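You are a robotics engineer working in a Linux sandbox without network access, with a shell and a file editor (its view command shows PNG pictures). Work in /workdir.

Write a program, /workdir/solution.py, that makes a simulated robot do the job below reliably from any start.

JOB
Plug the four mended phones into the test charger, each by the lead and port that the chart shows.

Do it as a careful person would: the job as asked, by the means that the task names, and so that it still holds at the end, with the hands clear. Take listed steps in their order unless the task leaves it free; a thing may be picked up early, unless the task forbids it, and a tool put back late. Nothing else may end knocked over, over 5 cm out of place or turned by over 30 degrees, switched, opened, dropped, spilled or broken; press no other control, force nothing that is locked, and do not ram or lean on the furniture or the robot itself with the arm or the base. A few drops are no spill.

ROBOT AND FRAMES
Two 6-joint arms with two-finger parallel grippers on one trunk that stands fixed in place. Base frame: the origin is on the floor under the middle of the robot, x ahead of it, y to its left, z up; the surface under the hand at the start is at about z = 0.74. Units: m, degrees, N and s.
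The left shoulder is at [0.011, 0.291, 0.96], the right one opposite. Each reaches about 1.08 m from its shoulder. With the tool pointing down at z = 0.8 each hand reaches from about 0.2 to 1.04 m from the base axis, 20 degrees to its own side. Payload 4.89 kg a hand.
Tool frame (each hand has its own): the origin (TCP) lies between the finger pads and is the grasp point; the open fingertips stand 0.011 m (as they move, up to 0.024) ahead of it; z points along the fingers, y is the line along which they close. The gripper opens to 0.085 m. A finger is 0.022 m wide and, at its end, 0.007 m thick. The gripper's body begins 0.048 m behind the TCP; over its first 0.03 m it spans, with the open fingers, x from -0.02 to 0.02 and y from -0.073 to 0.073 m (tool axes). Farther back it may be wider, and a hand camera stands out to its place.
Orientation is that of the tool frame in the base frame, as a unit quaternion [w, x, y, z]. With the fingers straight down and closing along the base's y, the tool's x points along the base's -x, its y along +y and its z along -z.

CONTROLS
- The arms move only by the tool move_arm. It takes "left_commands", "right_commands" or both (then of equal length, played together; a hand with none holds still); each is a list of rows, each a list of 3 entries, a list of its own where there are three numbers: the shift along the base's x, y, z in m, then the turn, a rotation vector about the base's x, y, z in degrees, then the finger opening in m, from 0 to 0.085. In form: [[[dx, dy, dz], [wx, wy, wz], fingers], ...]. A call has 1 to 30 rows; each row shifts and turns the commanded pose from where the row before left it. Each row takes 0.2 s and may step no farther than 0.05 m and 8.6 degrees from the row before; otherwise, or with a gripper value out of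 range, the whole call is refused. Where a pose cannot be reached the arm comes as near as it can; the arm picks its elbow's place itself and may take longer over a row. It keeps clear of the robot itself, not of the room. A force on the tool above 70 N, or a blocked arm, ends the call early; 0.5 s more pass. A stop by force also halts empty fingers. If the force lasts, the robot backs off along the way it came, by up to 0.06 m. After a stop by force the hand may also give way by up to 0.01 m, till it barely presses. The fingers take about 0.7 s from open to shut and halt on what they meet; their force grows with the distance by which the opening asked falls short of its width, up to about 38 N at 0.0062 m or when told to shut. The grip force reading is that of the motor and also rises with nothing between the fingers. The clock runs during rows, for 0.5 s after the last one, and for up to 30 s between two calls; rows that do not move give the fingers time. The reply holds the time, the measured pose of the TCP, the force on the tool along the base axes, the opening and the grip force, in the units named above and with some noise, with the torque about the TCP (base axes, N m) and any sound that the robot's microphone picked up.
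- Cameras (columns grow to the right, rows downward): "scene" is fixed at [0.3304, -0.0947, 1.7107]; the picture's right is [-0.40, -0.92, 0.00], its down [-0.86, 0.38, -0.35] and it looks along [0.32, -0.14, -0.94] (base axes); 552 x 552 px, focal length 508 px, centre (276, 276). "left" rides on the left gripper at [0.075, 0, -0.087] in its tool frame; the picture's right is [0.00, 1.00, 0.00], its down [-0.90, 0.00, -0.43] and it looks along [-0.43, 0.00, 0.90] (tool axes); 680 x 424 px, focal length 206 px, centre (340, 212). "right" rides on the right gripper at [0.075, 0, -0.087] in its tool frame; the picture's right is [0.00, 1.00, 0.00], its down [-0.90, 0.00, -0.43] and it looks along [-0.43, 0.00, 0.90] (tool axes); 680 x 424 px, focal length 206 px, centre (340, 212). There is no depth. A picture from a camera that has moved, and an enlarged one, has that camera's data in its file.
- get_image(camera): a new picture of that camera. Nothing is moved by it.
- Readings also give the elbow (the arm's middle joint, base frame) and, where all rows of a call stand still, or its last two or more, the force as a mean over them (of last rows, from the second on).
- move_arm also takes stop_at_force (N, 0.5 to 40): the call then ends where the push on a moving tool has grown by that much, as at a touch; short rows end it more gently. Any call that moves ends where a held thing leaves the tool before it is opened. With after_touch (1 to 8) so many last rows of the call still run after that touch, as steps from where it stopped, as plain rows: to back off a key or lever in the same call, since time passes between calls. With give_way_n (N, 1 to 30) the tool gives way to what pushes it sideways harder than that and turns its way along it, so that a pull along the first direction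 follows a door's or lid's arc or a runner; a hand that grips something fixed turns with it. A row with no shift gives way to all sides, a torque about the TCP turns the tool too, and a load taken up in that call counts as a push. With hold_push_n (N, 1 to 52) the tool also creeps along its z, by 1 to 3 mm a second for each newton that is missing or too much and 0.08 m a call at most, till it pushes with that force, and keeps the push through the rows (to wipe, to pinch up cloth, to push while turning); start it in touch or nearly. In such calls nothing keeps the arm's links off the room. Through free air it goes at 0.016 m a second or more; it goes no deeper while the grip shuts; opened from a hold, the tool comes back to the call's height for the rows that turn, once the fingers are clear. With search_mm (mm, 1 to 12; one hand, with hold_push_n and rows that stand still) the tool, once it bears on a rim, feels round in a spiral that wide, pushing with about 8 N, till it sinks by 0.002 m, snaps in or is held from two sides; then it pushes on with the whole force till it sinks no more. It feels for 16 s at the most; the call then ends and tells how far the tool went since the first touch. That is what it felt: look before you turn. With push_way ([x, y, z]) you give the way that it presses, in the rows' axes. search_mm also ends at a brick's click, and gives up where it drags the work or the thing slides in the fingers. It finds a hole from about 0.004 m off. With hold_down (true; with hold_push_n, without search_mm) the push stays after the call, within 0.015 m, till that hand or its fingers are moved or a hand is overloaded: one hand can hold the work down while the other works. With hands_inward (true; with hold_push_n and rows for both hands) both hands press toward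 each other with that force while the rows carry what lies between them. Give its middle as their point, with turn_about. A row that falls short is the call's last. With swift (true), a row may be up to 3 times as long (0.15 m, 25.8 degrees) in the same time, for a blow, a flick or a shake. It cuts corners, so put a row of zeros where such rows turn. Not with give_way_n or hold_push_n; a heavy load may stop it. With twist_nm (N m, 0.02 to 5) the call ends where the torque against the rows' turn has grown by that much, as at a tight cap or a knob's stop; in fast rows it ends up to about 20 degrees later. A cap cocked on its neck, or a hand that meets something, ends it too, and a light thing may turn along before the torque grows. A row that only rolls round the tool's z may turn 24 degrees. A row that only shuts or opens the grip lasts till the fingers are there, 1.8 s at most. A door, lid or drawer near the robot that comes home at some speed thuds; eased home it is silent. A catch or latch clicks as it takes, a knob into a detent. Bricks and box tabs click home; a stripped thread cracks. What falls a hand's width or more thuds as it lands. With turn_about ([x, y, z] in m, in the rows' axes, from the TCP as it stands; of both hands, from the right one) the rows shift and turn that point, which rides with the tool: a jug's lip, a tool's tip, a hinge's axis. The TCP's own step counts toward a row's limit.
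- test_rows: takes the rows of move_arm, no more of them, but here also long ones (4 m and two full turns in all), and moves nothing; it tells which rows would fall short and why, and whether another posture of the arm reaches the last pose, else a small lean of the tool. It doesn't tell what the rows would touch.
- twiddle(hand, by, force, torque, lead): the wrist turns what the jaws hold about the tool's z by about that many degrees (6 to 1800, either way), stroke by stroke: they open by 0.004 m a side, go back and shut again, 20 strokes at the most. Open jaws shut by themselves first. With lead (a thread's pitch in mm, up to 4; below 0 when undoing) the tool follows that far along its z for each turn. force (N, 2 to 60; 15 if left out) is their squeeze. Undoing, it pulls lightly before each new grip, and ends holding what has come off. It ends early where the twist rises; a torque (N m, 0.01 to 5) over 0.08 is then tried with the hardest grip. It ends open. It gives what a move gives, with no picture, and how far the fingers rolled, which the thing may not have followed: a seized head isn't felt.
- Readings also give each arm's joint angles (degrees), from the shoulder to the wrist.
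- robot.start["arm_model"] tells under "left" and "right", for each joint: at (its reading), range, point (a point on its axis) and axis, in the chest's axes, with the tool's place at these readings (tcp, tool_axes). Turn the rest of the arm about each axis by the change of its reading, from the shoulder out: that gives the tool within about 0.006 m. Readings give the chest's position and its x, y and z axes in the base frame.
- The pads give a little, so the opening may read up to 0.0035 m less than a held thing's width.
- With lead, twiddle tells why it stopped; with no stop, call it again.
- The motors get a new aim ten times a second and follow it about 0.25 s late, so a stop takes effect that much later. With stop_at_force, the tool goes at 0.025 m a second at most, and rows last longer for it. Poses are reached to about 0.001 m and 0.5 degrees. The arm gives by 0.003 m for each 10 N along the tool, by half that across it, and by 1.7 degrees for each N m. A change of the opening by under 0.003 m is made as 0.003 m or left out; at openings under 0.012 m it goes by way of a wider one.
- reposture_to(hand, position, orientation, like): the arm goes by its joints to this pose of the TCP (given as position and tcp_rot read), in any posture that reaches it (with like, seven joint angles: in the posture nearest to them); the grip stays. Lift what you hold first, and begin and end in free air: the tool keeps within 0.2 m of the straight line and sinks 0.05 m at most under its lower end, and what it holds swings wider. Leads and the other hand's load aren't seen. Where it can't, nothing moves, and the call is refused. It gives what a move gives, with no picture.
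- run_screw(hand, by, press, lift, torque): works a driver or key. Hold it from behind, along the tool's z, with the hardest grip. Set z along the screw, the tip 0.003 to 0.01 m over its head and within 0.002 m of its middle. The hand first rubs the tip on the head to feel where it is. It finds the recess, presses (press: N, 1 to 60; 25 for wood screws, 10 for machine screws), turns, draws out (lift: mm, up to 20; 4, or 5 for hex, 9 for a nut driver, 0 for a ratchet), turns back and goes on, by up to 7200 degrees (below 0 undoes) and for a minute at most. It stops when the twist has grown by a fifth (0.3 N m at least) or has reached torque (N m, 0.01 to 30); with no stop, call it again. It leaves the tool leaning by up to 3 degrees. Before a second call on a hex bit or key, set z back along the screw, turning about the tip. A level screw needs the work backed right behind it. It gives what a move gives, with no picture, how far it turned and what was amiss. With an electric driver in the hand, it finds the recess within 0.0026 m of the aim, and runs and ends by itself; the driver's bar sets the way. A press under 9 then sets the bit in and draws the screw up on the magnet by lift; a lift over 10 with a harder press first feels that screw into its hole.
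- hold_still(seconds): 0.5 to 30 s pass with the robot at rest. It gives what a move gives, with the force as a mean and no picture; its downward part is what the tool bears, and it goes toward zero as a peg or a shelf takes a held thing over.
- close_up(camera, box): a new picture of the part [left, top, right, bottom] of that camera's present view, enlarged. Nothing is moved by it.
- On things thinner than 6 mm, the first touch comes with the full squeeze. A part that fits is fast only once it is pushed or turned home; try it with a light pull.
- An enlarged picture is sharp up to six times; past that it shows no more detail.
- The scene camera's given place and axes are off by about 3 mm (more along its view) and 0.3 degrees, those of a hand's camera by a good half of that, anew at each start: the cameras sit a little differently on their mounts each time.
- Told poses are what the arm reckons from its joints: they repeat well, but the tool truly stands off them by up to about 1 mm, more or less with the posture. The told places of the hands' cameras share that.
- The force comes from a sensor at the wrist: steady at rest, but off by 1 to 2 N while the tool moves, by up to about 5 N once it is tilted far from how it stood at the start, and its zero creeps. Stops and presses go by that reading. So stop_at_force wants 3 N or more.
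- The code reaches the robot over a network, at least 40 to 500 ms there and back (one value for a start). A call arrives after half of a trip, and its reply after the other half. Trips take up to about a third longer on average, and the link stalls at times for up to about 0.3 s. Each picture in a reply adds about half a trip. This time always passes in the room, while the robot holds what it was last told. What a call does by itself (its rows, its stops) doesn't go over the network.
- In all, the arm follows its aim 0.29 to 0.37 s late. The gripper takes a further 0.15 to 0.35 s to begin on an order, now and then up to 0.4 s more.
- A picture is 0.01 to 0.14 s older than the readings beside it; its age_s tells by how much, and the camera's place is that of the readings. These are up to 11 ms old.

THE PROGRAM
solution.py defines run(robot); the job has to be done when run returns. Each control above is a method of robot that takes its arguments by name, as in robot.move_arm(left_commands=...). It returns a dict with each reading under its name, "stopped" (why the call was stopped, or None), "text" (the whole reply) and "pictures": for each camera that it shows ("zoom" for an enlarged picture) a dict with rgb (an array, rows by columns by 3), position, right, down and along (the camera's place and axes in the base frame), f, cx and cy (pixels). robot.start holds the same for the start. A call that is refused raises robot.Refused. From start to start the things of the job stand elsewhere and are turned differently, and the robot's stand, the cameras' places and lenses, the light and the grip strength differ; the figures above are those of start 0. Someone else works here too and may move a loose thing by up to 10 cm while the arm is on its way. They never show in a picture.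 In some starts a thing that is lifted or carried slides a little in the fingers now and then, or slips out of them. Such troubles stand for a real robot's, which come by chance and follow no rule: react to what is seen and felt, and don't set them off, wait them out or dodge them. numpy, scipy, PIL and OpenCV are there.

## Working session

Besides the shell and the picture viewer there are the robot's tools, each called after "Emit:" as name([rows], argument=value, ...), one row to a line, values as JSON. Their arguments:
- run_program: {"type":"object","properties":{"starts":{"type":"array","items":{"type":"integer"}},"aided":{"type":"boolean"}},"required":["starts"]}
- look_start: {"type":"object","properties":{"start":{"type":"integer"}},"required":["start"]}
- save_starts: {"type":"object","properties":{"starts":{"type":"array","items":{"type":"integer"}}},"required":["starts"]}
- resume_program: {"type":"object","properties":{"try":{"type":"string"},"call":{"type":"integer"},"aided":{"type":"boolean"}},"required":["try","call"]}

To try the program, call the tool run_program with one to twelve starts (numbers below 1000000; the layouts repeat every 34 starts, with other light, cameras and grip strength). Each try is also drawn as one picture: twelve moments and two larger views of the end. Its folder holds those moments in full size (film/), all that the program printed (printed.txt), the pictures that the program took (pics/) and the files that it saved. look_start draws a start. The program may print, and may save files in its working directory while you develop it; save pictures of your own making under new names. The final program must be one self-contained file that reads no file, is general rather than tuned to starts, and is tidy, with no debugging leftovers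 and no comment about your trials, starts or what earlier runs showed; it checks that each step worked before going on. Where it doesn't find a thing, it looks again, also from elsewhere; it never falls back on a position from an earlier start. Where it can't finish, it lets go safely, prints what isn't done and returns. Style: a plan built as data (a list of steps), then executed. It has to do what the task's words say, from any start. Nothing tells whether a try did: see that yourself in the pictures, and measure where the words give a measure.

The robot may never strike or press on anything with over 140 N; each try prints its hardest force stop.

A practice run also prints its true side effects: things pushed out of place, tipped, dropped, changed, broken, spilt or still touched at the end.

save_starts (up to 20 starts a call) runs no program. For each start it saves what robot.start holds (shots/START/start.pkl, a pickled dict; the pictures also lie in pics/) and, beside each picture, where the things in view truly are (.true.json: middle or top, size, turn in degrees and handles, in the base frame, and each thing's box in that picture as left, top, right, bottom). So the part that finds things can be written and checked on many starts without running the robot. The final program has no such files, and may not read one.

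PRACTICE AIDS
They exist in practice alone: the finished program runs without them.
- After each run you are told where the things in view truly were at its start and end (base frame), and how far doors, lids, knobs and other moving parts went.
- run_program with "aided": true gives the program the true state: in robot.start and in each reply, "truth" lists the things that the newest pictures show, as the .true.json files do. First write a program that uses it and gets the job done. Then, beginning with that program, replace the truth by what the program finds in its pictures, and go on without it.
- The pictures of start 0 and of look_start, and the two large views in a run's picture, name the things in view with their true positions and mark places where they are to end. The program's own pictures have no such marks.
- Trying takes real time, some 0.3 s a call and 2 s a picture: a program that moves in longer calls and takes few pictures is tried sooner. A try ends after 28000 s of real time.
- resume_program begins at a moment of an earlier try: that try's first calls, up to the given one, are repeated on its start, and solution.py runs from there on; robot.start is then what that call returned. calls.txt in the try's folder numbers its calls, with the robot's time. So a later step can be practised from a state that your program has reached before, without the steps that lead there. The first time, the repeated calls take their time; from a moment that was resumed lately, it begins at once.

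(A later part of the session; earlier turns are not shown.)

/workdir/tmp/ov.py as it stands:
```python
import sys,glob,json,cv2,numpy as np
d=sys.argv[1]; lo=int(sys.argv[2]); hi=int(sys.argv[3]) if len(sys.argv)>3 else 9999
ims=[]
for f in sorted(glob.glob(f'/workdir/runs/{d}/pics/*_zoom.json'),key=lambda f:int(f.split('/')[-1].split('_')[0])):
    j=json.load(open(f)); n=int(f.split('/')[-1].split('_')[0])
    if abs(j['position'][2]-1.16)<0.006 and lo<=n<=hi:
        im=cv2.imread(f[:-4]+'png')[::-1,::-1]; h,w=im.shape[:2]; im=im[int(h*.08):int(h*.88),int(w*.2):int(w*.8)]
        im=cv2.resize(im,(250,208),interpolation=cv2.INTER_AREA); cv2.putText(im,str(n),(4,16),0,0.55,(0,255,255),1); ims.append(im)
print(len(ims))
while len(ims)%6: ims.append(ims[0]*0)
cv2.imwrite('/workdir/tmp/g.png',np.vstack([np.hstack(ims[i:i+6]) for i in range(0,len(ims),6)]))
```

Emit:
run_program(starts=[226,227,228,229,230,231,232,233,234,235,236,237])

```text
start 226: the program ran to its end; ended at 1167 s after 518 calls; force stops 0; side effects: none; picture: runs/041_start226/film.png
truly, at the start (base frame, m): yellow lead middle [0.601, -0.153, 0.742]; wide yellow plug middle [0.684, -0.12, 0.744], turned -84.0 degrees; slim yellow plug middle [0.71, -0.156, 0.744], turned -89.0 degrees; blue lead middle [0.672, -0.208, 0.742]; wide blue plug middle [0.77, -0.179, 0.744], turned -88.0 degrees; slim blue plug middle [0.771, -0.229, 0.744], turned -88.0 degrees; orange lead middle [0.757, -0.298, 0.742]; wide orange plug middle [0.849, -0.34, 0.744], turned -129.0 degrees; slim orange plug middle [0.818, -0.379, 0.744], turned -129.0 degrees; red lead middle [0.627, -0.053, 0.742]; wide red plug middle [0.718, -0.009, 0.744], turned -78.0 degrees; slim red plug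 middle [0.728, -0.058, 0.744], turned -80.0 degrees; bridge contact middle [0.656, 0.121, 0.755], turned -90.0 degrees; minus contact middle [0.656, 0.169, 0.755], turned -90.0 degrees; plus contact middle [0.722, 0.121, 0.755], turned -90.0 degrees; bridge contact middle [0.722, 0.169, 0.755], turned -90.0 degrees
truly, at the end (base frame, m): yellow lead middle [0.883, -0.067, 0.859]; wide yellow plug middle [0.826, -0.099, 0.789], turned 90.0 degrees; slim yellow plug middle [0.903, -0.124, 0.899], turned 91.0 degrees; blue lead middle [0.881, -0.06, 0.847]; wide blue plug middle [0.826, -0.142, 0.788], turned 90.0 degrees; slim blue plug middle [0.903, -0.041, 0.899], turned -92.0 degrees; orange lead middle [0.883, -0.203, 0.863]; wide orange plug middle [0.826, -0.187, 0.789], turned 90.0 degrees; slim orange plug middle [0.903, -0.287, 0.899], turned 91.0 degrees; red lead middle [0.883, -0.181, 0.856]; wide red plug middle [0.826, -0.231, 0.788], turned 89.0 degrees; slim red plug middle [0.903, -0.206, 0.899], turned -92.0 degrees; black phone middle [0.903, -0.206, 0.816], turned -90.0 degrees; green phone middle [0.903, -0.288, 0.816], turned -90.0 degrees; pink phone middle [0.903, -0.124, 0.816], turned -90.0 degrees; white phone middle [0.903, -0.042, 0.816], turned -90.0 degrees

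start 227: the program ran to its end; ended at 972 s after 428 calls; force stops 0; side effects: none; picture: runs/041_start227/film.png
truly, at the start (base frame, m): yellow lead middle [0.61, -0.077, 0.742]; wide yellow plug middle [0.712, -0.075, 0.744], turned -103.0 degrees; slim yellow plug middle [0.701, -0.124, 0.744], turned -103.0 degrees; blue lead middle [0.651, -0.202, 0.742]; wide blue plug middle [0.75, -0.176, 0.744], turned -90.0 degrees; slim blue plug middle [0.75, -0.226, 0.744], turned -90.0 degrees; orange lead middle [0.549, -0.317, 0.74]; wide orange plug middle [0.648, -0.296, 0.744], turned -93.0 degrees; slim orange plug middle [0.645, -0.346, 0.744], turned -93.0 degrees; red lead middle [0.671, -0.001, 0.742]; wide red plug middle [0.762, 0.045, 0.744], turned -78.0 degrees; slim red plug middle [0.773, -0.004, 0.744], turned -78.0 degrees; bridge contact middle [0.656, 0.121, 0.755], turned -90.0 degrees; minus contact middle [0.656, 0.169, 0.755], turned -90.0 degrees; plus contact middle [0.722, 0.121, 0.755], turned -90.0 degrees; bridge contact middle [0.722, 0.169, 0.755], turned -90.0 degrees
truly, at the end (base frame, m): yellow lead middle [0.884, -0.072, 0.855]; wide yellow plug middle [0.826, -0.099, 0.789], turned 91.0 degrees; slim yellow plug middle [0.903, -0.124, 0.899], turned 90.0 degrees; blue lead middle [0.879, -0.067, 0.85]; wide blue plug middle [0.826, -0.143, 0.789], turned 90.0 degrees; slim blue plug middle [0.903, -0.042, 0.899], turned 90.0 degrees; orange lead middle [0.878, -0.205, 0.868]; wide orange plug middle [0.826, -0.187, 0.788], turned 90.0 degrees; slim orange plug middle [0.903, -0.288, 0.899], turned 90.0 degrees; red lead middle [0.869, -0.201, 0.85]; wide red plug middle [0.826, -0.231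, 0.788], turned 90.0 degrees; slim red plug middle [0.903, -0.206, 0.899], turned 89.0 degrees; black phone middle [0.903, -0.206, 0.816], turned -90.0 degrees; green phone middle [0.903, -0.288, 0.816], turned -90.0 degrees; pink phone middle [0.903, -0.124, 0.816], turned -90.0 degrees; white phone middle [0.903, -0.042, 0.816], turned -90.0 degrees

start 228: the program ran to its end; ended at 1086 s after 470 calls; force stops 0; side effects: none; picture: runs/041_start228/film.png
truly, at the start (base frame, m): yellow lead middle [0.521, -0.124, 0.743]; wide yellow plug middle [0.619, -0.096, 0.744], turned -89.0 degrees; slim yellow plug middle [0.62, -0.146, 0.745], turned -88.0 degrees; blue lead middle [0.564, -0.17, 0.743]; wide blue plug middle [0.66, -0.205, 0.744], turned -125.0 degrees; slim blue plug middle [0.631, -0.246, 0.744], turned -124.0 degrees; orange lead middle [0.664, -0.454, 0.742]; wide orange plug middle [0.737, -0.383, 0.744], turned -60.0 degrees; slim orange plug middle [0.762, -0.426, 0.744], turned -60.0 degrees; red lead middle [0.559, 0.01, 0.742]; wide red plug middle [0.66, 0.019, 0.744], turned -100.0 degrees; slim red plug middle [0.651, -0.031, 0.744], turned -100.0 degrees; bridge contact middle [0.556, 0.121, 0.755], turned -90.0 degrees; plus contact middle [0.622, 0.121, 0.755], turned -90.0 degrees; minus contact middle [0.556, 0.169, 0.755], turned -90.0 degrees; bridge contact middle [0.622, 0.169, 0.755], turned -90.0 degrees
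truly, at the end (base frame, m): yellow lead middle [0.769, -0.123, 0.849]; wide yellow plug middle [0.727, -0.099, 0.789], turned -90.0 degrees; slim yellow plug middle [0.803, -0.124, 0.899], turned -90.0 degrees; blue lead middle [0.781, -0.081, 0.845]; wide blue plug middle [0.726, -0.143, 0.789], turned 89.0 degrees; slim blue plug middle [0.803, -0.042, 0.899], turned -90.0 degrees; orange lead middle [0.778, -0.257, 0.858]; wide orange plug middle [0.726, -0.187, 0.789], turned 89.0 degrees; slim orange plug middle [0.803, -0.288, 0.899], turned -88.0 degrees; red lead middle [0.766, -0.2, 0.849]; wide red plug middle [0.726, -0.231, 0.788], turned 90.0 degrees; slim red plug middle [0.803, -0.206, 0.899], turned 89.0 degrees; black phone middle [0.803, -0.206, 0.816], turned -90.0 degrees; green phone middle [0.803, -0.288, 0.816], turned -90.0 degrees; pink phone middle [0.803, -0.124, 0.816], turned -90.0 degrees; white phone middle [0.803, -0.042, 0.816], turned -90.0 degrees

start 229: the program ran to its end; ended at 982 s after 451 calls; force stops 0; side effects: none; picture: runs/041_start229/film.png
truly, at the start (base frame, m): yellow lead middle [0.547, -0.133, 0.742]; wide yellow plug middle [0.658, -0.088, 0.744], turned -73.0 degrees; slim yellow plug middle [0.632, -0.16, 0.744], turned -86.0 degrees; blue lead middle [0.581, -0.224, 0.742]; wide blue plug middle [0.664, -0.182, 0.744], turned -83.0 degrees; slim blue plug middle [0.691, -0.23, 0.744], turned -80.0 degrees; orange lead middle [0.624, -0.344, 0.742]; wide orange plug middle [0.723, -0.323, 0.744], turned -93.0 degrees; slim orange plug middle [0.72, -0.373, 0.744], turned -93.0 degrees; red lead middle [0.547, 0.01, 0.742]; wide red plug middle [0.643, 0.043, 0.744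], turned -85.0 degrees; slim red plug middle [0.647, -0.007, 0.744], turned -85.0 degrees; bridge contact middle [0.606, 0.121, 0.755], turned -90.0 degrees; minus contact middle [0.606, 0.169, 0.755], turned -90.0 degrees; plus contact middle [0.672, 0.121, 0.755], turned -90.0 degrees; bridge contact middle [0.672, 0.169, 0.755], turned -90.0 degrees
truly, at the end (base frame, m): yellow lead middle [0.834, -0.068, 0.859]; wide yellow plug middle [0.776, -0.099, 0.789], turned 91.0 degrees; slim yellow plug middle [0.853, -0.124, 0.899], turned 91.0 degrees; blue lead middle [0.832, -0.062, 0.848]; wide blue plug middle [0.776, -0.143, 0.788], turned 91.0 degrees; slim blue plug middle [0.853, -0.042, 0.899], turned -90.0 degrees; orange lead middle [0.857, -0.241, 0.852]; wide orange plug middle [0.776, -0.187, 0.789], turned 89.0 degrees; slim orange plug middle [0.853, -0.287, 0.899], turned 90.0 degrees; red lead middle [0.82, -0.211, 0.847]; wide red plug middle [0.776, -0.231, 0.788], turned 90.0 degrees; slim red plug middle [0.853, -0.205, 0.899], turned 90.0 degrees; black phone middle [0.853, -0.206, 0.816], turned -90.0 degrees; green phone middle [0.853, -0.288, 0.816], turned -90.0 degrees; pink phone middle [0.853, -0.124, 0.816], turned -90.0 degrees; white phone middle [0.853, -0.042, 0.816], turned -90.0 degrees

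start 230: the program ran to its end; ended at 1168 s after 452 calls; force stops 0; side effects: none; picture: runs/041_start230/film.png
truly, at the start (base frame, m): yellow lead middle [0.614, -0.175, 0.743]; wide yellow plug middle [0.713, -0.188, 0.744], turned -111.0 degrees; slim yellow plug middle [0.696, -0.238, 0.744], turned -112.0 degrees; blue lead middle [0.659, -0.242, 0.742]; wide blue plug middle [0.761, -0.241, 0.744], turned -105.0 degrees; slim blue plug middle [0.749, -0.29, 0.744], turned -104.0 degrees; orange lead middle [0.603, -0.402, 0.742]; wide orange plug middle [0.702, -0.427, 0.744], turned -119.0 degrees; slim orange plug middle [0.678, -0.471, 0.744], turned -119.0 degrees; red lead middle [0.573, -0.062, 0.742]; wide red plug middle [0.674, -0.076, 0.744], turned -112.0 degrees; slim red plug middle [0.655, -0.122, 0.744], turned -112.0 degrees; bridge contact middle [0.656, 0.021, 0.755], turned -90.0 degrees; minus contact middle [0.656, 0.069, 0.755], turned -90.0 degrees; plus contact middle [0.722, 0.021, 0.755], turned -90.0 degrees; bridge contact middle [0.722, 0.069, 0.755], turned -90.0 degrees
truly, at the end (base frame, m): yellow lead middle [0.885, -0.175, 0.854]; wide yellow plug middle [0.826, -0.199, 0.789], turned 91.0 degrees; slim yellow plug middle [0.903, -0.224, 0.899], turned 90.0 degrees; blue lead middle [0.877, -0.181, 0.858]; wide blue plug middle [0.826, -0.243, 0.788], turned 90.0 degrees; slim blue plug middle [0.903, -0.142, 0.899], turned 90.0 degrees; orange lead middle [0.869, -0.312, 0.875]; wide orange plug middle [0.826, -0.287, 0.789], turned -89.0 degrees; slim orange plug middle [0.903, -0.387, 0.899], turned -89.0 degrees; red lead middle [0.868, -0.299, 0.853]; wide red plug middle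 [0.826, -0.331, 0.788], turned 91.0 degrees; slim red plug middle [0.903, -0.306, 0.899], turned 89.0 degrees; black phone middle [0.903, -0.306, 0.816], turned -90.0 degrees; green phone middle [0.903, -0.388, 0.816], turned -90.0 degrees; pink phone middle [0.903, -0.224, 0.816], turned -90.0 degrees; white phone middle [0.903, -0.142, 0.816], turned -90.0 degrees

start 231: the program ran to its end; ended at 893 s after 386 calls; force stops 0; side effects: none; picture: runs/041_start231/film.png
truly, at the start (base frame, m): yellow lead middle [0.676, -0.171, 0.743]; wide yellow plug middle [0.755, -0.106, 0.744], turned -63.0 degrees; slim yellow plug middle [0.774, -0.148, 0.744], turned -65.0 degrees; blue lead middle [0.649, -0.259, 0.744]; wide blue plug middle [0.736, -0.221, 0.744], turned -86.0 degrees; slim blue plug middle [0.753, -0.257, 0.744], turned -73.0 degrees; orange lead middle [0.601, -0.41, 0.742]; wide orange plug middle [0.68, -0.345, 0.744], turned -65.0 degrees; slim orange plug middle [0.701, -0.391, 0.744], turned -65.0 degrees; red lead middle [0.692, 0.037, 0.742]; wide red plug middle [0.794, 0.019, 0.744], turned -117.0 degrees; slim red plug middle [0.771, -0.025, 0.744], turned -117.0 degrees; bridge contact middle [0.656, 0.121, 0.755], turned -90.0 degrees; minus contact middle [0.656, 0.169, 0.755], turned -90.0 degrees; plus contact middle [0.722, 0.121, 0.755], turned -90.0 degrees; green phone middle [0.903, -0.288, 0.816], turned -90.0 degrees
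truly, at the end (base frame, m): yellow lead middle [0.879, -0.129, 0.86]; wide yellow plug middle [0.826, -0.099, 0.789], turned 90.0 degrees; slim yellow plug middle [0.903, -0.124, 0.899], turned 90.0 degrees; blue lead middle [0.876, -0.098, 0.868]; wide blue plug middle [0.826, -0.143, 0.788], turned -90.0 degrees; slim blue plug middle [0.903, -0.042, 0.899], turned -91.0 degrees; orange lead middle [0.906, -0.244, 0.85]; wide orange plug middle [0.826, -0.187, 0.789], turned 89.0 degrees; slim orange plug middle [0.903, -0.288, 0.899], turned 90.0 degrees; red lead middle [0.863, -0.201, 0.847]; wide red plug middle [0.826, -0.231, 0.788], turned 90.0 degrees; slim red plug middle [0.903, -0.206, 0.899], turned 90.0 degrees; black phone middle [0.903, -0.206, 0.816], turned -90.0 degrees; green phone middle [0.903, -0.288, 0.816], turned -90.0 degrees; pink phone middle [0.903, -0.124, 0.816], turned -90.0 degrees; white phone middle [0.903, -0.042, 0.816], turned -90.0 degrees

start 232: the program ran to its end; ended at 1292 s after 502 calls; force stops 0; side effects: none; picture: runs/041_start232/film.png
truly, at the start (base frame, m): yellow lead middle [0.561, -0.186, 0.742]; wide yellow plug middle [0.661, -0.208, 0.744], turned -117.0 degrees; slim yellow plug middle [0.638, -0.252, 0.744], turned -117.0 degrees; blue lead middle [0.541, -0.374, 0.742]; wide blue plug middle [0.629, -0.324, 0.744], turned -75.0 degrees; slim blue plug middle [0.642, -0.372, 0.744], turned -75.0 degrees; orange lead middle [0.614, -0.42, 0.744]; wide orange plug middle [0.717, -0.426, 0.744], turned -111.0 degrees; slim orange plug middle [0.7, -0.473, 0.744], turned -111.0 degrees; red lead middle [0.671, -0.049, 0.742]; wide red plug middle [0.778, -0.049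, 0.744], turned -120.0 degrees; slim red plug middle [0.752, -0.092, 0.744], turned -120.0 degrees; bridge contact middle [0.556, 0.021, 0.755], turned -90.0 degrees; plus contact middle [0.622, 0.021, 0.755], turned -90.0 degrees; minus contact middle [0.556, 0.069, 0.755], turned -90.0 degrees; bridge contact middle [0.622, 0.069, 0.755], turned -90.0 degrees
truly, at the end (base frame, m): yellow lead middle [0.783, -0.175, 0.855]; wide yellow plug middle [0.726, -0.199, 0.789], turned 91.0 degrees; slim yellow plug middle [0.803, -0.224, 0.899], turned 90.0 degrees; blue lead middle [0.766, -0.221, 0.877]; wide blue plug middle [0.726, -0.243, 0.789], turned 90.0 degrees; slim blue plug middle [0.803, -0.142, 0.899], turned 90.0 degrees; orange lead middle [0.773, -0.302, 0.888]; wide orange plug middle [0.726, -0.287, 0.789], turned 90.0 degrees; slim orange plug middle [0.803, -0.388, 0.899], turned 91.0 degrees; red lead middle [0.753, -0.273, 0.863]; wide red plug middle [0.726, -0.331, 0.788], turned 91.0 degrees; slim red plug middle [0.803, -0.306, 0.899], turned 90.0 degrees; black phone middle [0.803, -0.306, 0.816], turned -90.0 degrees; green phone middle [0.803, -0.388, 0.816], turned -90.0 degrees; pink phone middle [0.803, -0.224, 0.816], turned -90.0 degrees; white phone middle [0.803, -0.142, 0.816], turned -90.0 degrees
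Mishap: the fingers did not get the plug by its sides.
Mishap: the plug sits askew in the fingers.

start 233: the program ran to its end; ended at 915 s after 398 calls; force stops 0; side effects: none; picture: runs/041_start233/film.png
truly, at the start (base frame, m): yellow lead middle [0.659, -0.211, 0.742]; wide yellow plug middle [0.732, -0.14, 0.744], turned -60.0 degrees; slim yellow plug middle [0.756, -0.184, 0.744], turned -60.0 degrees; blue lead middle [0.636, -0.317, 0.743]; wide blue plug middle [0.728, -0.279, 0.744], turned -82.0 degrees; slim blue plug middle [0.74, -0.328, 0.744], turned -85.0 degrees; orange lead middle [0.608, -0.358, 0.743]; wide orange plug middle [0.704, -0.39, 0.744], turned -122.0 degrees; slim orange plug middle [0.677, -0.432, 0.744], turned -123.0 degrees; red lead middle [0.659, -0.1, 0.742]; wide red plug middle [0.742, -0.041, 0.744], turned -69.0 degrees; slim red plug middle [0.76, -0.088, 0.744], turned -69.0 degrees; bridge contact middle [0.656, 0.071, 0.755], turned -90.0 degrees; minus contact middle [0.656, 0.119, 0.755], turned -90.0 degrees; plus contact middle [0.722, 0.071, 0.755], turned -90.0 degrees; bridge contact middle [0.722, 0.119, 0.755], turned -90.0 degrees
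truly, at the end (base frame, m): yellow lead middle [0.886, -0.142, 0.851]; wide yellow plug middle [0.827, -0.149, 0.789], turned 90.0 degrees; slim yellow plug middle [0.903, -0.174, 0.899], turned 92.0 degrees; blue lead middle [0.882, -0.138, 0.845]; wide blue plug middle [0.827, -0.193, 0.789], turned 90.0 degrees; slim blue plug middle [0.903, -0.092, 0.899], turned 93.0 degrees; orange lead middle [0.878, -0.312, 0.85]; wide orange plug middle [0.826, -0.237, 0.788], turned -90.0 degrees; slim orange plug middle [0.903, -0.338, 0.899], turned -90.0 degrees; red lead middle [0.886, -0.246, 0.848]; wide red plug middle [0.826, -0.281, 0.789], turned 90.0 degrees; slim red plug middle [0.903, -0.256, 0.899], turned 91.0 degrees; black phone middle [0.903, -0.256, 0.816], turned -90.0 degrees; green phone middle [0.903, -0.338, 0.816], turned -90.0 degrees; pink phone middle [0.903, -0.174, 0.816], turned -90.0 degrees; white phone middle [0.903, -0.092, 0.816], turned -90.0 degrees
Mishap: the right hand fell short of its goal.

start 234: the program ran to its end; ended at 999 s after 406 calls; force stops 0; side effects: none; picture: runs/041_start234/film.png
truly, at the start (base frame, m): yellow lead middle [0.589, -0.153, 0.743]; wide yellow plug middle [0.69, -0.141, 0.744], turned -98.0 degrees; slim yellow plug middle [0.683, -0.19, 0.744], turned -98.0 degrees; blue lead middle [0.618, -0.251, 0.742]; wide blue plug middle [0.713, -0.288, 0.744], turned -126.0 degrees; slim blue plug middle [0.683, -0.329, 0.744], turned -126.0 degrees; orange lead middle [0.612, -0.489, 0.742]; wide orange plug middle [0.688, -0.421, 0.744], turned -63.0 degrees; slim orange plug middle [0.711, -0.466, 0.744], turned -63.0 degrees; red lead middle [0.547, -0.112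, 0.743]; wide red plug middle [0.631, -0.053, 0.744], turned -70.0 degrees; slim red plug middle [0.646, -0.098, 0.745], turned -69.0 degrees; bridge contact middle [0.606, 0.071, 0.755], turned -90.0 degrees; minus contact middle [0.606, 0.119, 0.755], turned -90.0 degrees; plus contact middle [0.672, 0.071, 0.755], turned -90.0 degrees; bridge contact middle [0.672, 0.119, 0.755], turned -90.0 degrees
truly, at the end (base frame, m): yellow lead middle [0.832, -0.116, 0.865]; wide yellow plug middle [0.776, -0.149, 0.789], turned 91.0 degrees; slim yellow plug middle [0.853, -0.174, 0.899], turned 89.0 degrees; blue lead middle [0.833, -0.111, 0.847]; wide blue plug middle [0.776, -0.193, 0.788], turned 89.0 degrees; slim blue plug middle [0.853, -0.091, 0.899], turned 90.0 degrees; orange lead middle [0.855, -0.293, 0.85]; wide orange plug middle [0.776, -0.237, 0.789], turned 89.0 degrees; slim orange plug middle [0.853, -0.338, 0.899], turned 90.0 degrees; red lead middle [0.823, -0.292, 0.855]; wide red plug middle [0.776, -0.281, 0.788], turned 89.0 degrees; slim red plug middle [0.854, -0.256, 0.899], turned 90.0 degrees; black phone middle [0.853, -0.256, 0.816], turned -90.0 degrees; green phone middle [0.853, -0.338, 0.816], turned -90.0 degrees; pink phone middle [0.853, -0.174, 0.816], turned -90.0 degrees; white phone middle [0.853, -0.092, 0.816], turned -90.0 degrees

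start 235: the program ran to its end; ended at 1023 s after 426 calls; force stops 0; side effects: none; picture: runs/041_start235/film.png
truly, at the start (base frame, m): yellow lead middle [0.638, -0.065, 0.742]; wide yellow plug middle [0.739, -0.069, 0.744], turned -105.0 degrees; slim yellow plug middle [0.725, -0.117, 0.744], turned -107.0 degrees; blue lead middle [0.604, -0.21, 0.742]; wide blue plug middle [0.706, -0.212, 0.744], turned -105.0 degrees; slim blue plug middle [0.693, -0.26, 0.744], turned -105.0 degrees; orange lead middle [0.731, -0.419, 0.742]; wide orange plug middle [0.817, -0.365, 0.744], turned -72.0 degrees; slim orange plug middle [0.832, -0.413, 0.744], turned -72.0 degrees; red lead middle [0.588, -0.001, 0.743]; wide red plug middle [0.689, 0.033, 0.744], turned -80.0 degrees; slim red plug middle [0.677, 0.01, 0.744], turned -68.0 degrees; bridge contact middle [0.656, 0.121, 0.755], turned -90.0 degrees; minus contact middle [0.656, 0.169, 0.755], turned -90.0 degrees; plus contact middle [0.722, 0.121, 0.755], turned -90.0 degrees; bridge contact middle [0.722, 0.169, 0.755], turned -90.0 degrees
truly, at the end (base frame, m): yellow lead middle [0.881, -0.07, 0.861]; wide yellow plug middle [0.826, -0.099, 0.788], turned 90.0 degrees; slim yellow plug middle [0.903, -0.124, 0.899], turned 90.0 degrees; blue lead middle [0.883, -0.061, 0.846]; wide blue plug middle [0.826, -0.142, 0.789], turned 90.0 degrees; slim blue plug middle [0.903, -0.041, 0.899], turned 90.0 degrees; orange lead middle [0.873, -0.243, 0.867]; wide orange plug middle [0.826, -0.187, 0.789], turned 90.0 degrees; slim orange plug middle [0.903, -0.288, 0.899], turned 90.0 degrees; red lead middle [0.881, -0.177, 0.855]; wide red plug middle [0.826, -0.231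, 0.789], turned 90.0 degrees; slim red plug middle [0.903, -0.205, 0.899], turned 90.0 degrees; black phone middle [0.903, -0.206, 0.816], turned -90.0 degrees; green phone middle [0.903, -0.288, 0.816], turned -90.0 degrees; pink phone middle [0.903, -0.124, 0.816], turned -90.0 degrees; white phone middle [0.903, -0.042, 0.816], turned -90.0 degrees

start 236: the program ran to its end; ended at 1074 s after 413 calls; force stops 0; side effects: none; picture: runs/041_start236/film.png
truly, at the start (base frame, m): yellow lead middle [0.624, -0.078, 0.744]; wide yellow plug middle [0.719, -0.094, 0.744], turned -121.0 degrees; slim yellow plug middle [0.695, -0.166, 0.744], turned -130.0 degrees; blue lead middle [0.657, -0.152, 0.742]; wide blue plug middle [0.753, -0.132, 0.744], turned -100.0 degrees; slim blue plug middle [0.758, -0.189, 0.744], turned -95.0 degrees; orange lead middle [0.689, -0.358, 0.742]; wide orange plug middle [0.787, -0.331, 0.744], turned -89.0 degrees; slim orange plug middle [0.788, -0.381, 0.744], turned -89.0 degrees; red lead middle [0.595, -0.018, 0.743]; wide red plug middle [0.692, 0.017, 0.744], turned -85.0 degrees; slim red plug middle [0.694, -0.032, 0.745], turned -84.0 degrees; bridge contact middle [0.656, 0.121, 0.755], turned -90.0 degrees; minus contact middle [0.656, 0.169, 0.755], turned -90.0 degrees; plus contact middle [0.722, 0.121, 0.755], turned -90.0 degrees; bridge contact middle [0.722, 0.169, 0.755], turned -90.0 degrees
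truly, at the end (base frame, m): yellow lead middle [0.885, -0.075, 0.853]; wide yellow plug middle [0.826, -0.099, 0.789], turned 89.0 degrees; slim yellow plug middle [0.903, -0.124, 0.899], turned 88.0 degrees; blue lead middle [0.878, -0.073, 0.858]; wide blue plug middle [0.826, -0.143, 0.788], turned 90.0 degrees; slim blue plug middle [0.903, -0.042, 0.899], turned 89.0 degrees; orange lead middle [0.87, -0.241, 0.863]; wide orange plug middle [0.826, -0.187, 0.789], turned 89.0 degrees; slim orange plug middle [0.903, -0.288, 0.899], turned 90.0 degrees; red lead middle [0.877, -0.263, 0.869]; wide red plug middle [0.826, -0.231, 0.788], turned -91.0 degrees; slim red plug middle [0.903, -0.206, 0.899], turned -91.0 degrees; black phone middle [0.903, -0.206, 0.816], turned -90.0 degrees; green phone middle [0.903, -0.288, 0.816], turned -90.0 degrees; pink phone middle [0.903, -0.124, 0.816], turned -90.0 degrees; white phone middle [0.903, -0.042, 0.816], turned -90.0 degrees

start 237: the program ran to its end; ended at 906 s after 377 calls; force stops 0; side effects: none; picture: runs/041_start237/film.png
truly, at the start (base frame, m): yellow lead middle [0.617, -0.143, 0.743]; wide yellow plug middle [0.704, -0.078, 0.744], turned -68.0 degrees; slim yellow plug middle [0.711, -0.131, 0.744], turned -65.0 degrees; blue lead middle [0.638, -0.227, 0.744]; wide blue plug middle [0.735, -0.202, 0.744], turned -87.0 degrees; slim blue plug middle [0.737, -0.251, 0.744], turned -94.0 degrees; orange lead middle [0.699, -0.38, 0.742]; wide orange plug middle [0.8, -0.367, 0.744], turned -97.0 degrees; slim orange plug middle [0.794, -0.417, 0.744], turned -97.0 degrees; red lead middle [0.705, 0.027, 0.742]; wide red plug middle [0.806, 0.037, 0.744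], turned -99.0 degrees; slim red plug middle [0.799, -0.012, 0.744], turned -99.0 degrees; bridge contact middle [0.656, 0.121, 0.755], turned -90.0 degrees; minus contact middle [0.656, 0.169, 0.755], turned -90.0 degrees; plus contact middle [0.722, 0.121, 0.755], turned -90.0 degrees; bridge contact middle [0.722, 0.169, 0.755], turned -90.0 degrees
truly, at the end (base frame, m): yellow lead middle [0.877, -0.136, 0.867]; wide yellow plug middle [0.826, -0.099, 0.788], turned 90.0 degrees; slim yellow plug middle [0.904, -0.124, 0.899], turned -88.0 degrees; blue lead middle [0.875, -0.098, 0.867]; wide blue plug middle [0.826, -0.143, 0.789], turned -90.0 degrees; slim blue plug middle [0.903, -0.042, 0.899], turned -89.0 degrees; orange lead middle [0.89, -0.193, 0.872]; wide orange plug middle [0.826, -0.187, 0.789], turned 91.0 degrees; slim orange plug middle [0.903, -0.288, 0.899], turned 91.0 degrees; red lead middle [0.882, -0.192, 0.849]; wide red plug middle [0.826, -0.231, 0.789], turned 91.0 degrees; slim red plug middle [0.902, -0.206, 0.899], turned 90.0 degrees; black phone middle [0.903, -0.206, 0.816], turned -90.0 degrees; green phone middle [0.903, -0.288, 0.816], turned -90.0 degrees; pink phone middle [0.904, -0.124, 0.816], turned -90.0 degrees; white phone middle [0.903, -0.042, 0.816], turned -90.0 degrees
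```

View /workdir/runs/041_start228/film.png

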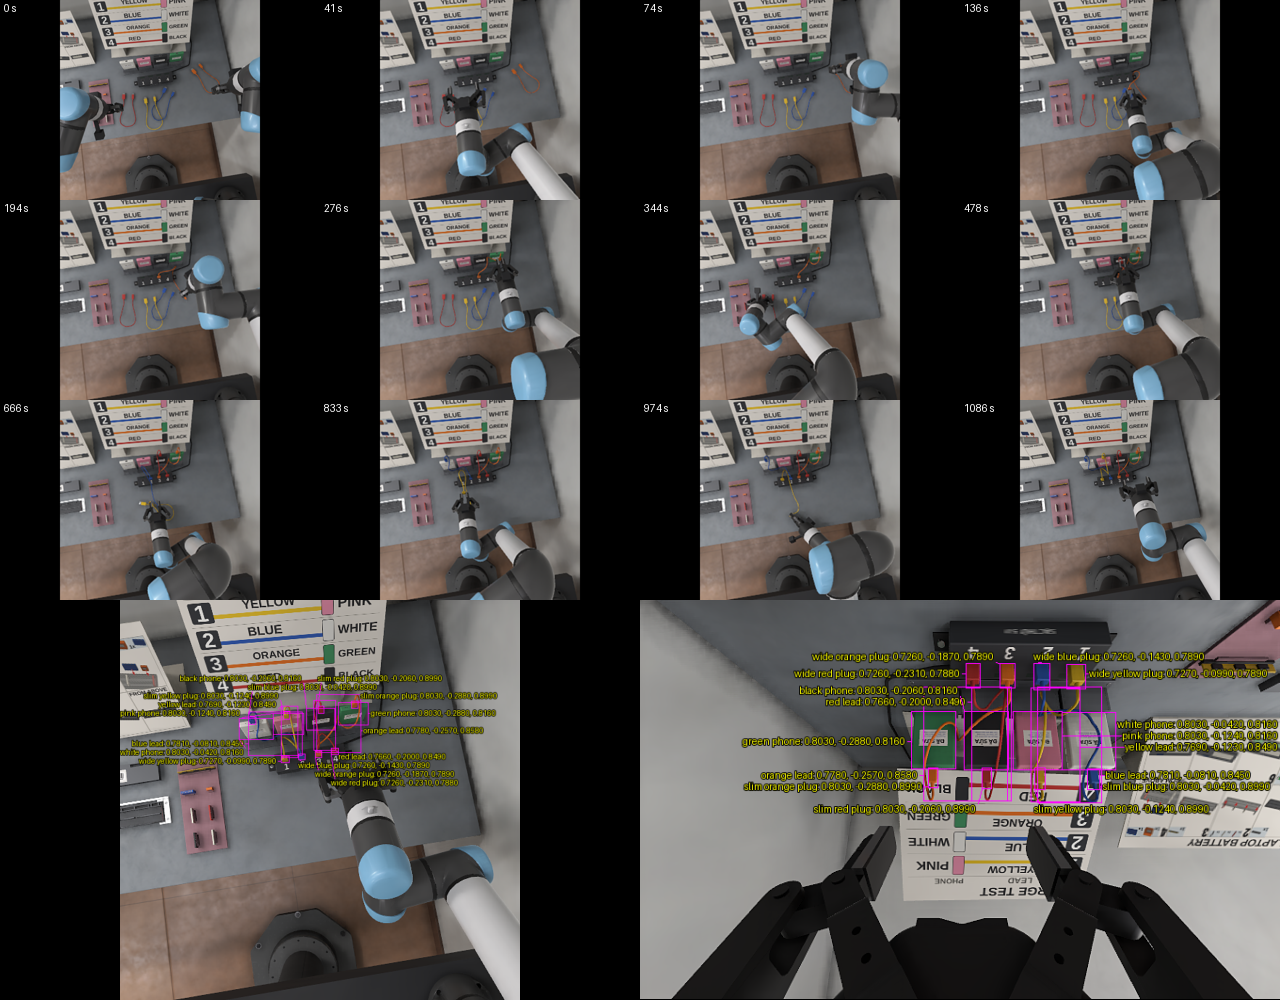

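```bash
cd /workdir; cut -d' ' -f4- runs/041_start*/calls.txt | sort | uniq -c | sort -rn | head; ls runs/041_start232; ls runs/041_start232/film | head -20; python3 tmp/ov.py 041_start232 0
```

```text
   3773 move_arm
   1430 close_up
     24 get_image
calls.txt
film
film.png
pics
printed.txt
solution.py
00_0s.png
01_42s.png
02_79s.png
03_132s.png
04_198s.png
05_278s.png
06_444s.png
07_622s.png
08_823s.png
09_963s.png
10_1141s.png
11_1292s.png
12
```

View /workdir/tmp/g.png

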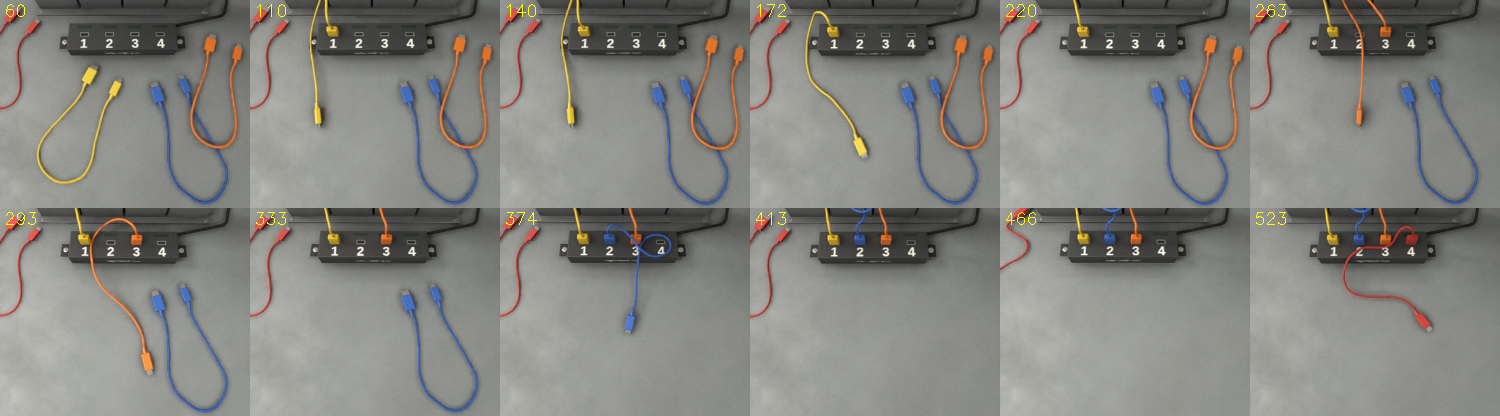

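```bash
cd /workdir && cat > tmp/ends.py <<'EOF'
import sys,glob,cv2,numpy as np
ims=[]
for d in sorted(glob.glob(f'/workdir/runs/{sys.argv[1]}_start*')):
    f=sorted(glob.glob(d+'/pics/*_zoom.png'),key=lambda f:int(f.split('/')[-1].split('_')[0]))[-1]
    im=cv2.imread(f)[::-1,::-1]; h,w=im.shape[:2]; im=im[:,int(w*.1):int(w*.9)]
    im=cv2.resize(im,(400,312),interpolation=cv2.INTER_AREA); cv2.putText(im,d.split('start')[1],(4,18),0,0.6,(0,255,255),2); ims.append(im)
cv2.imwrite('/workdir/tmp/g.png',np.vstack([np.hstack(ims[i:i+4]) for i in range(0,len(ims),4)]))
EOF
python3 tmp/ends.py 041
```

```text
(no output)
```

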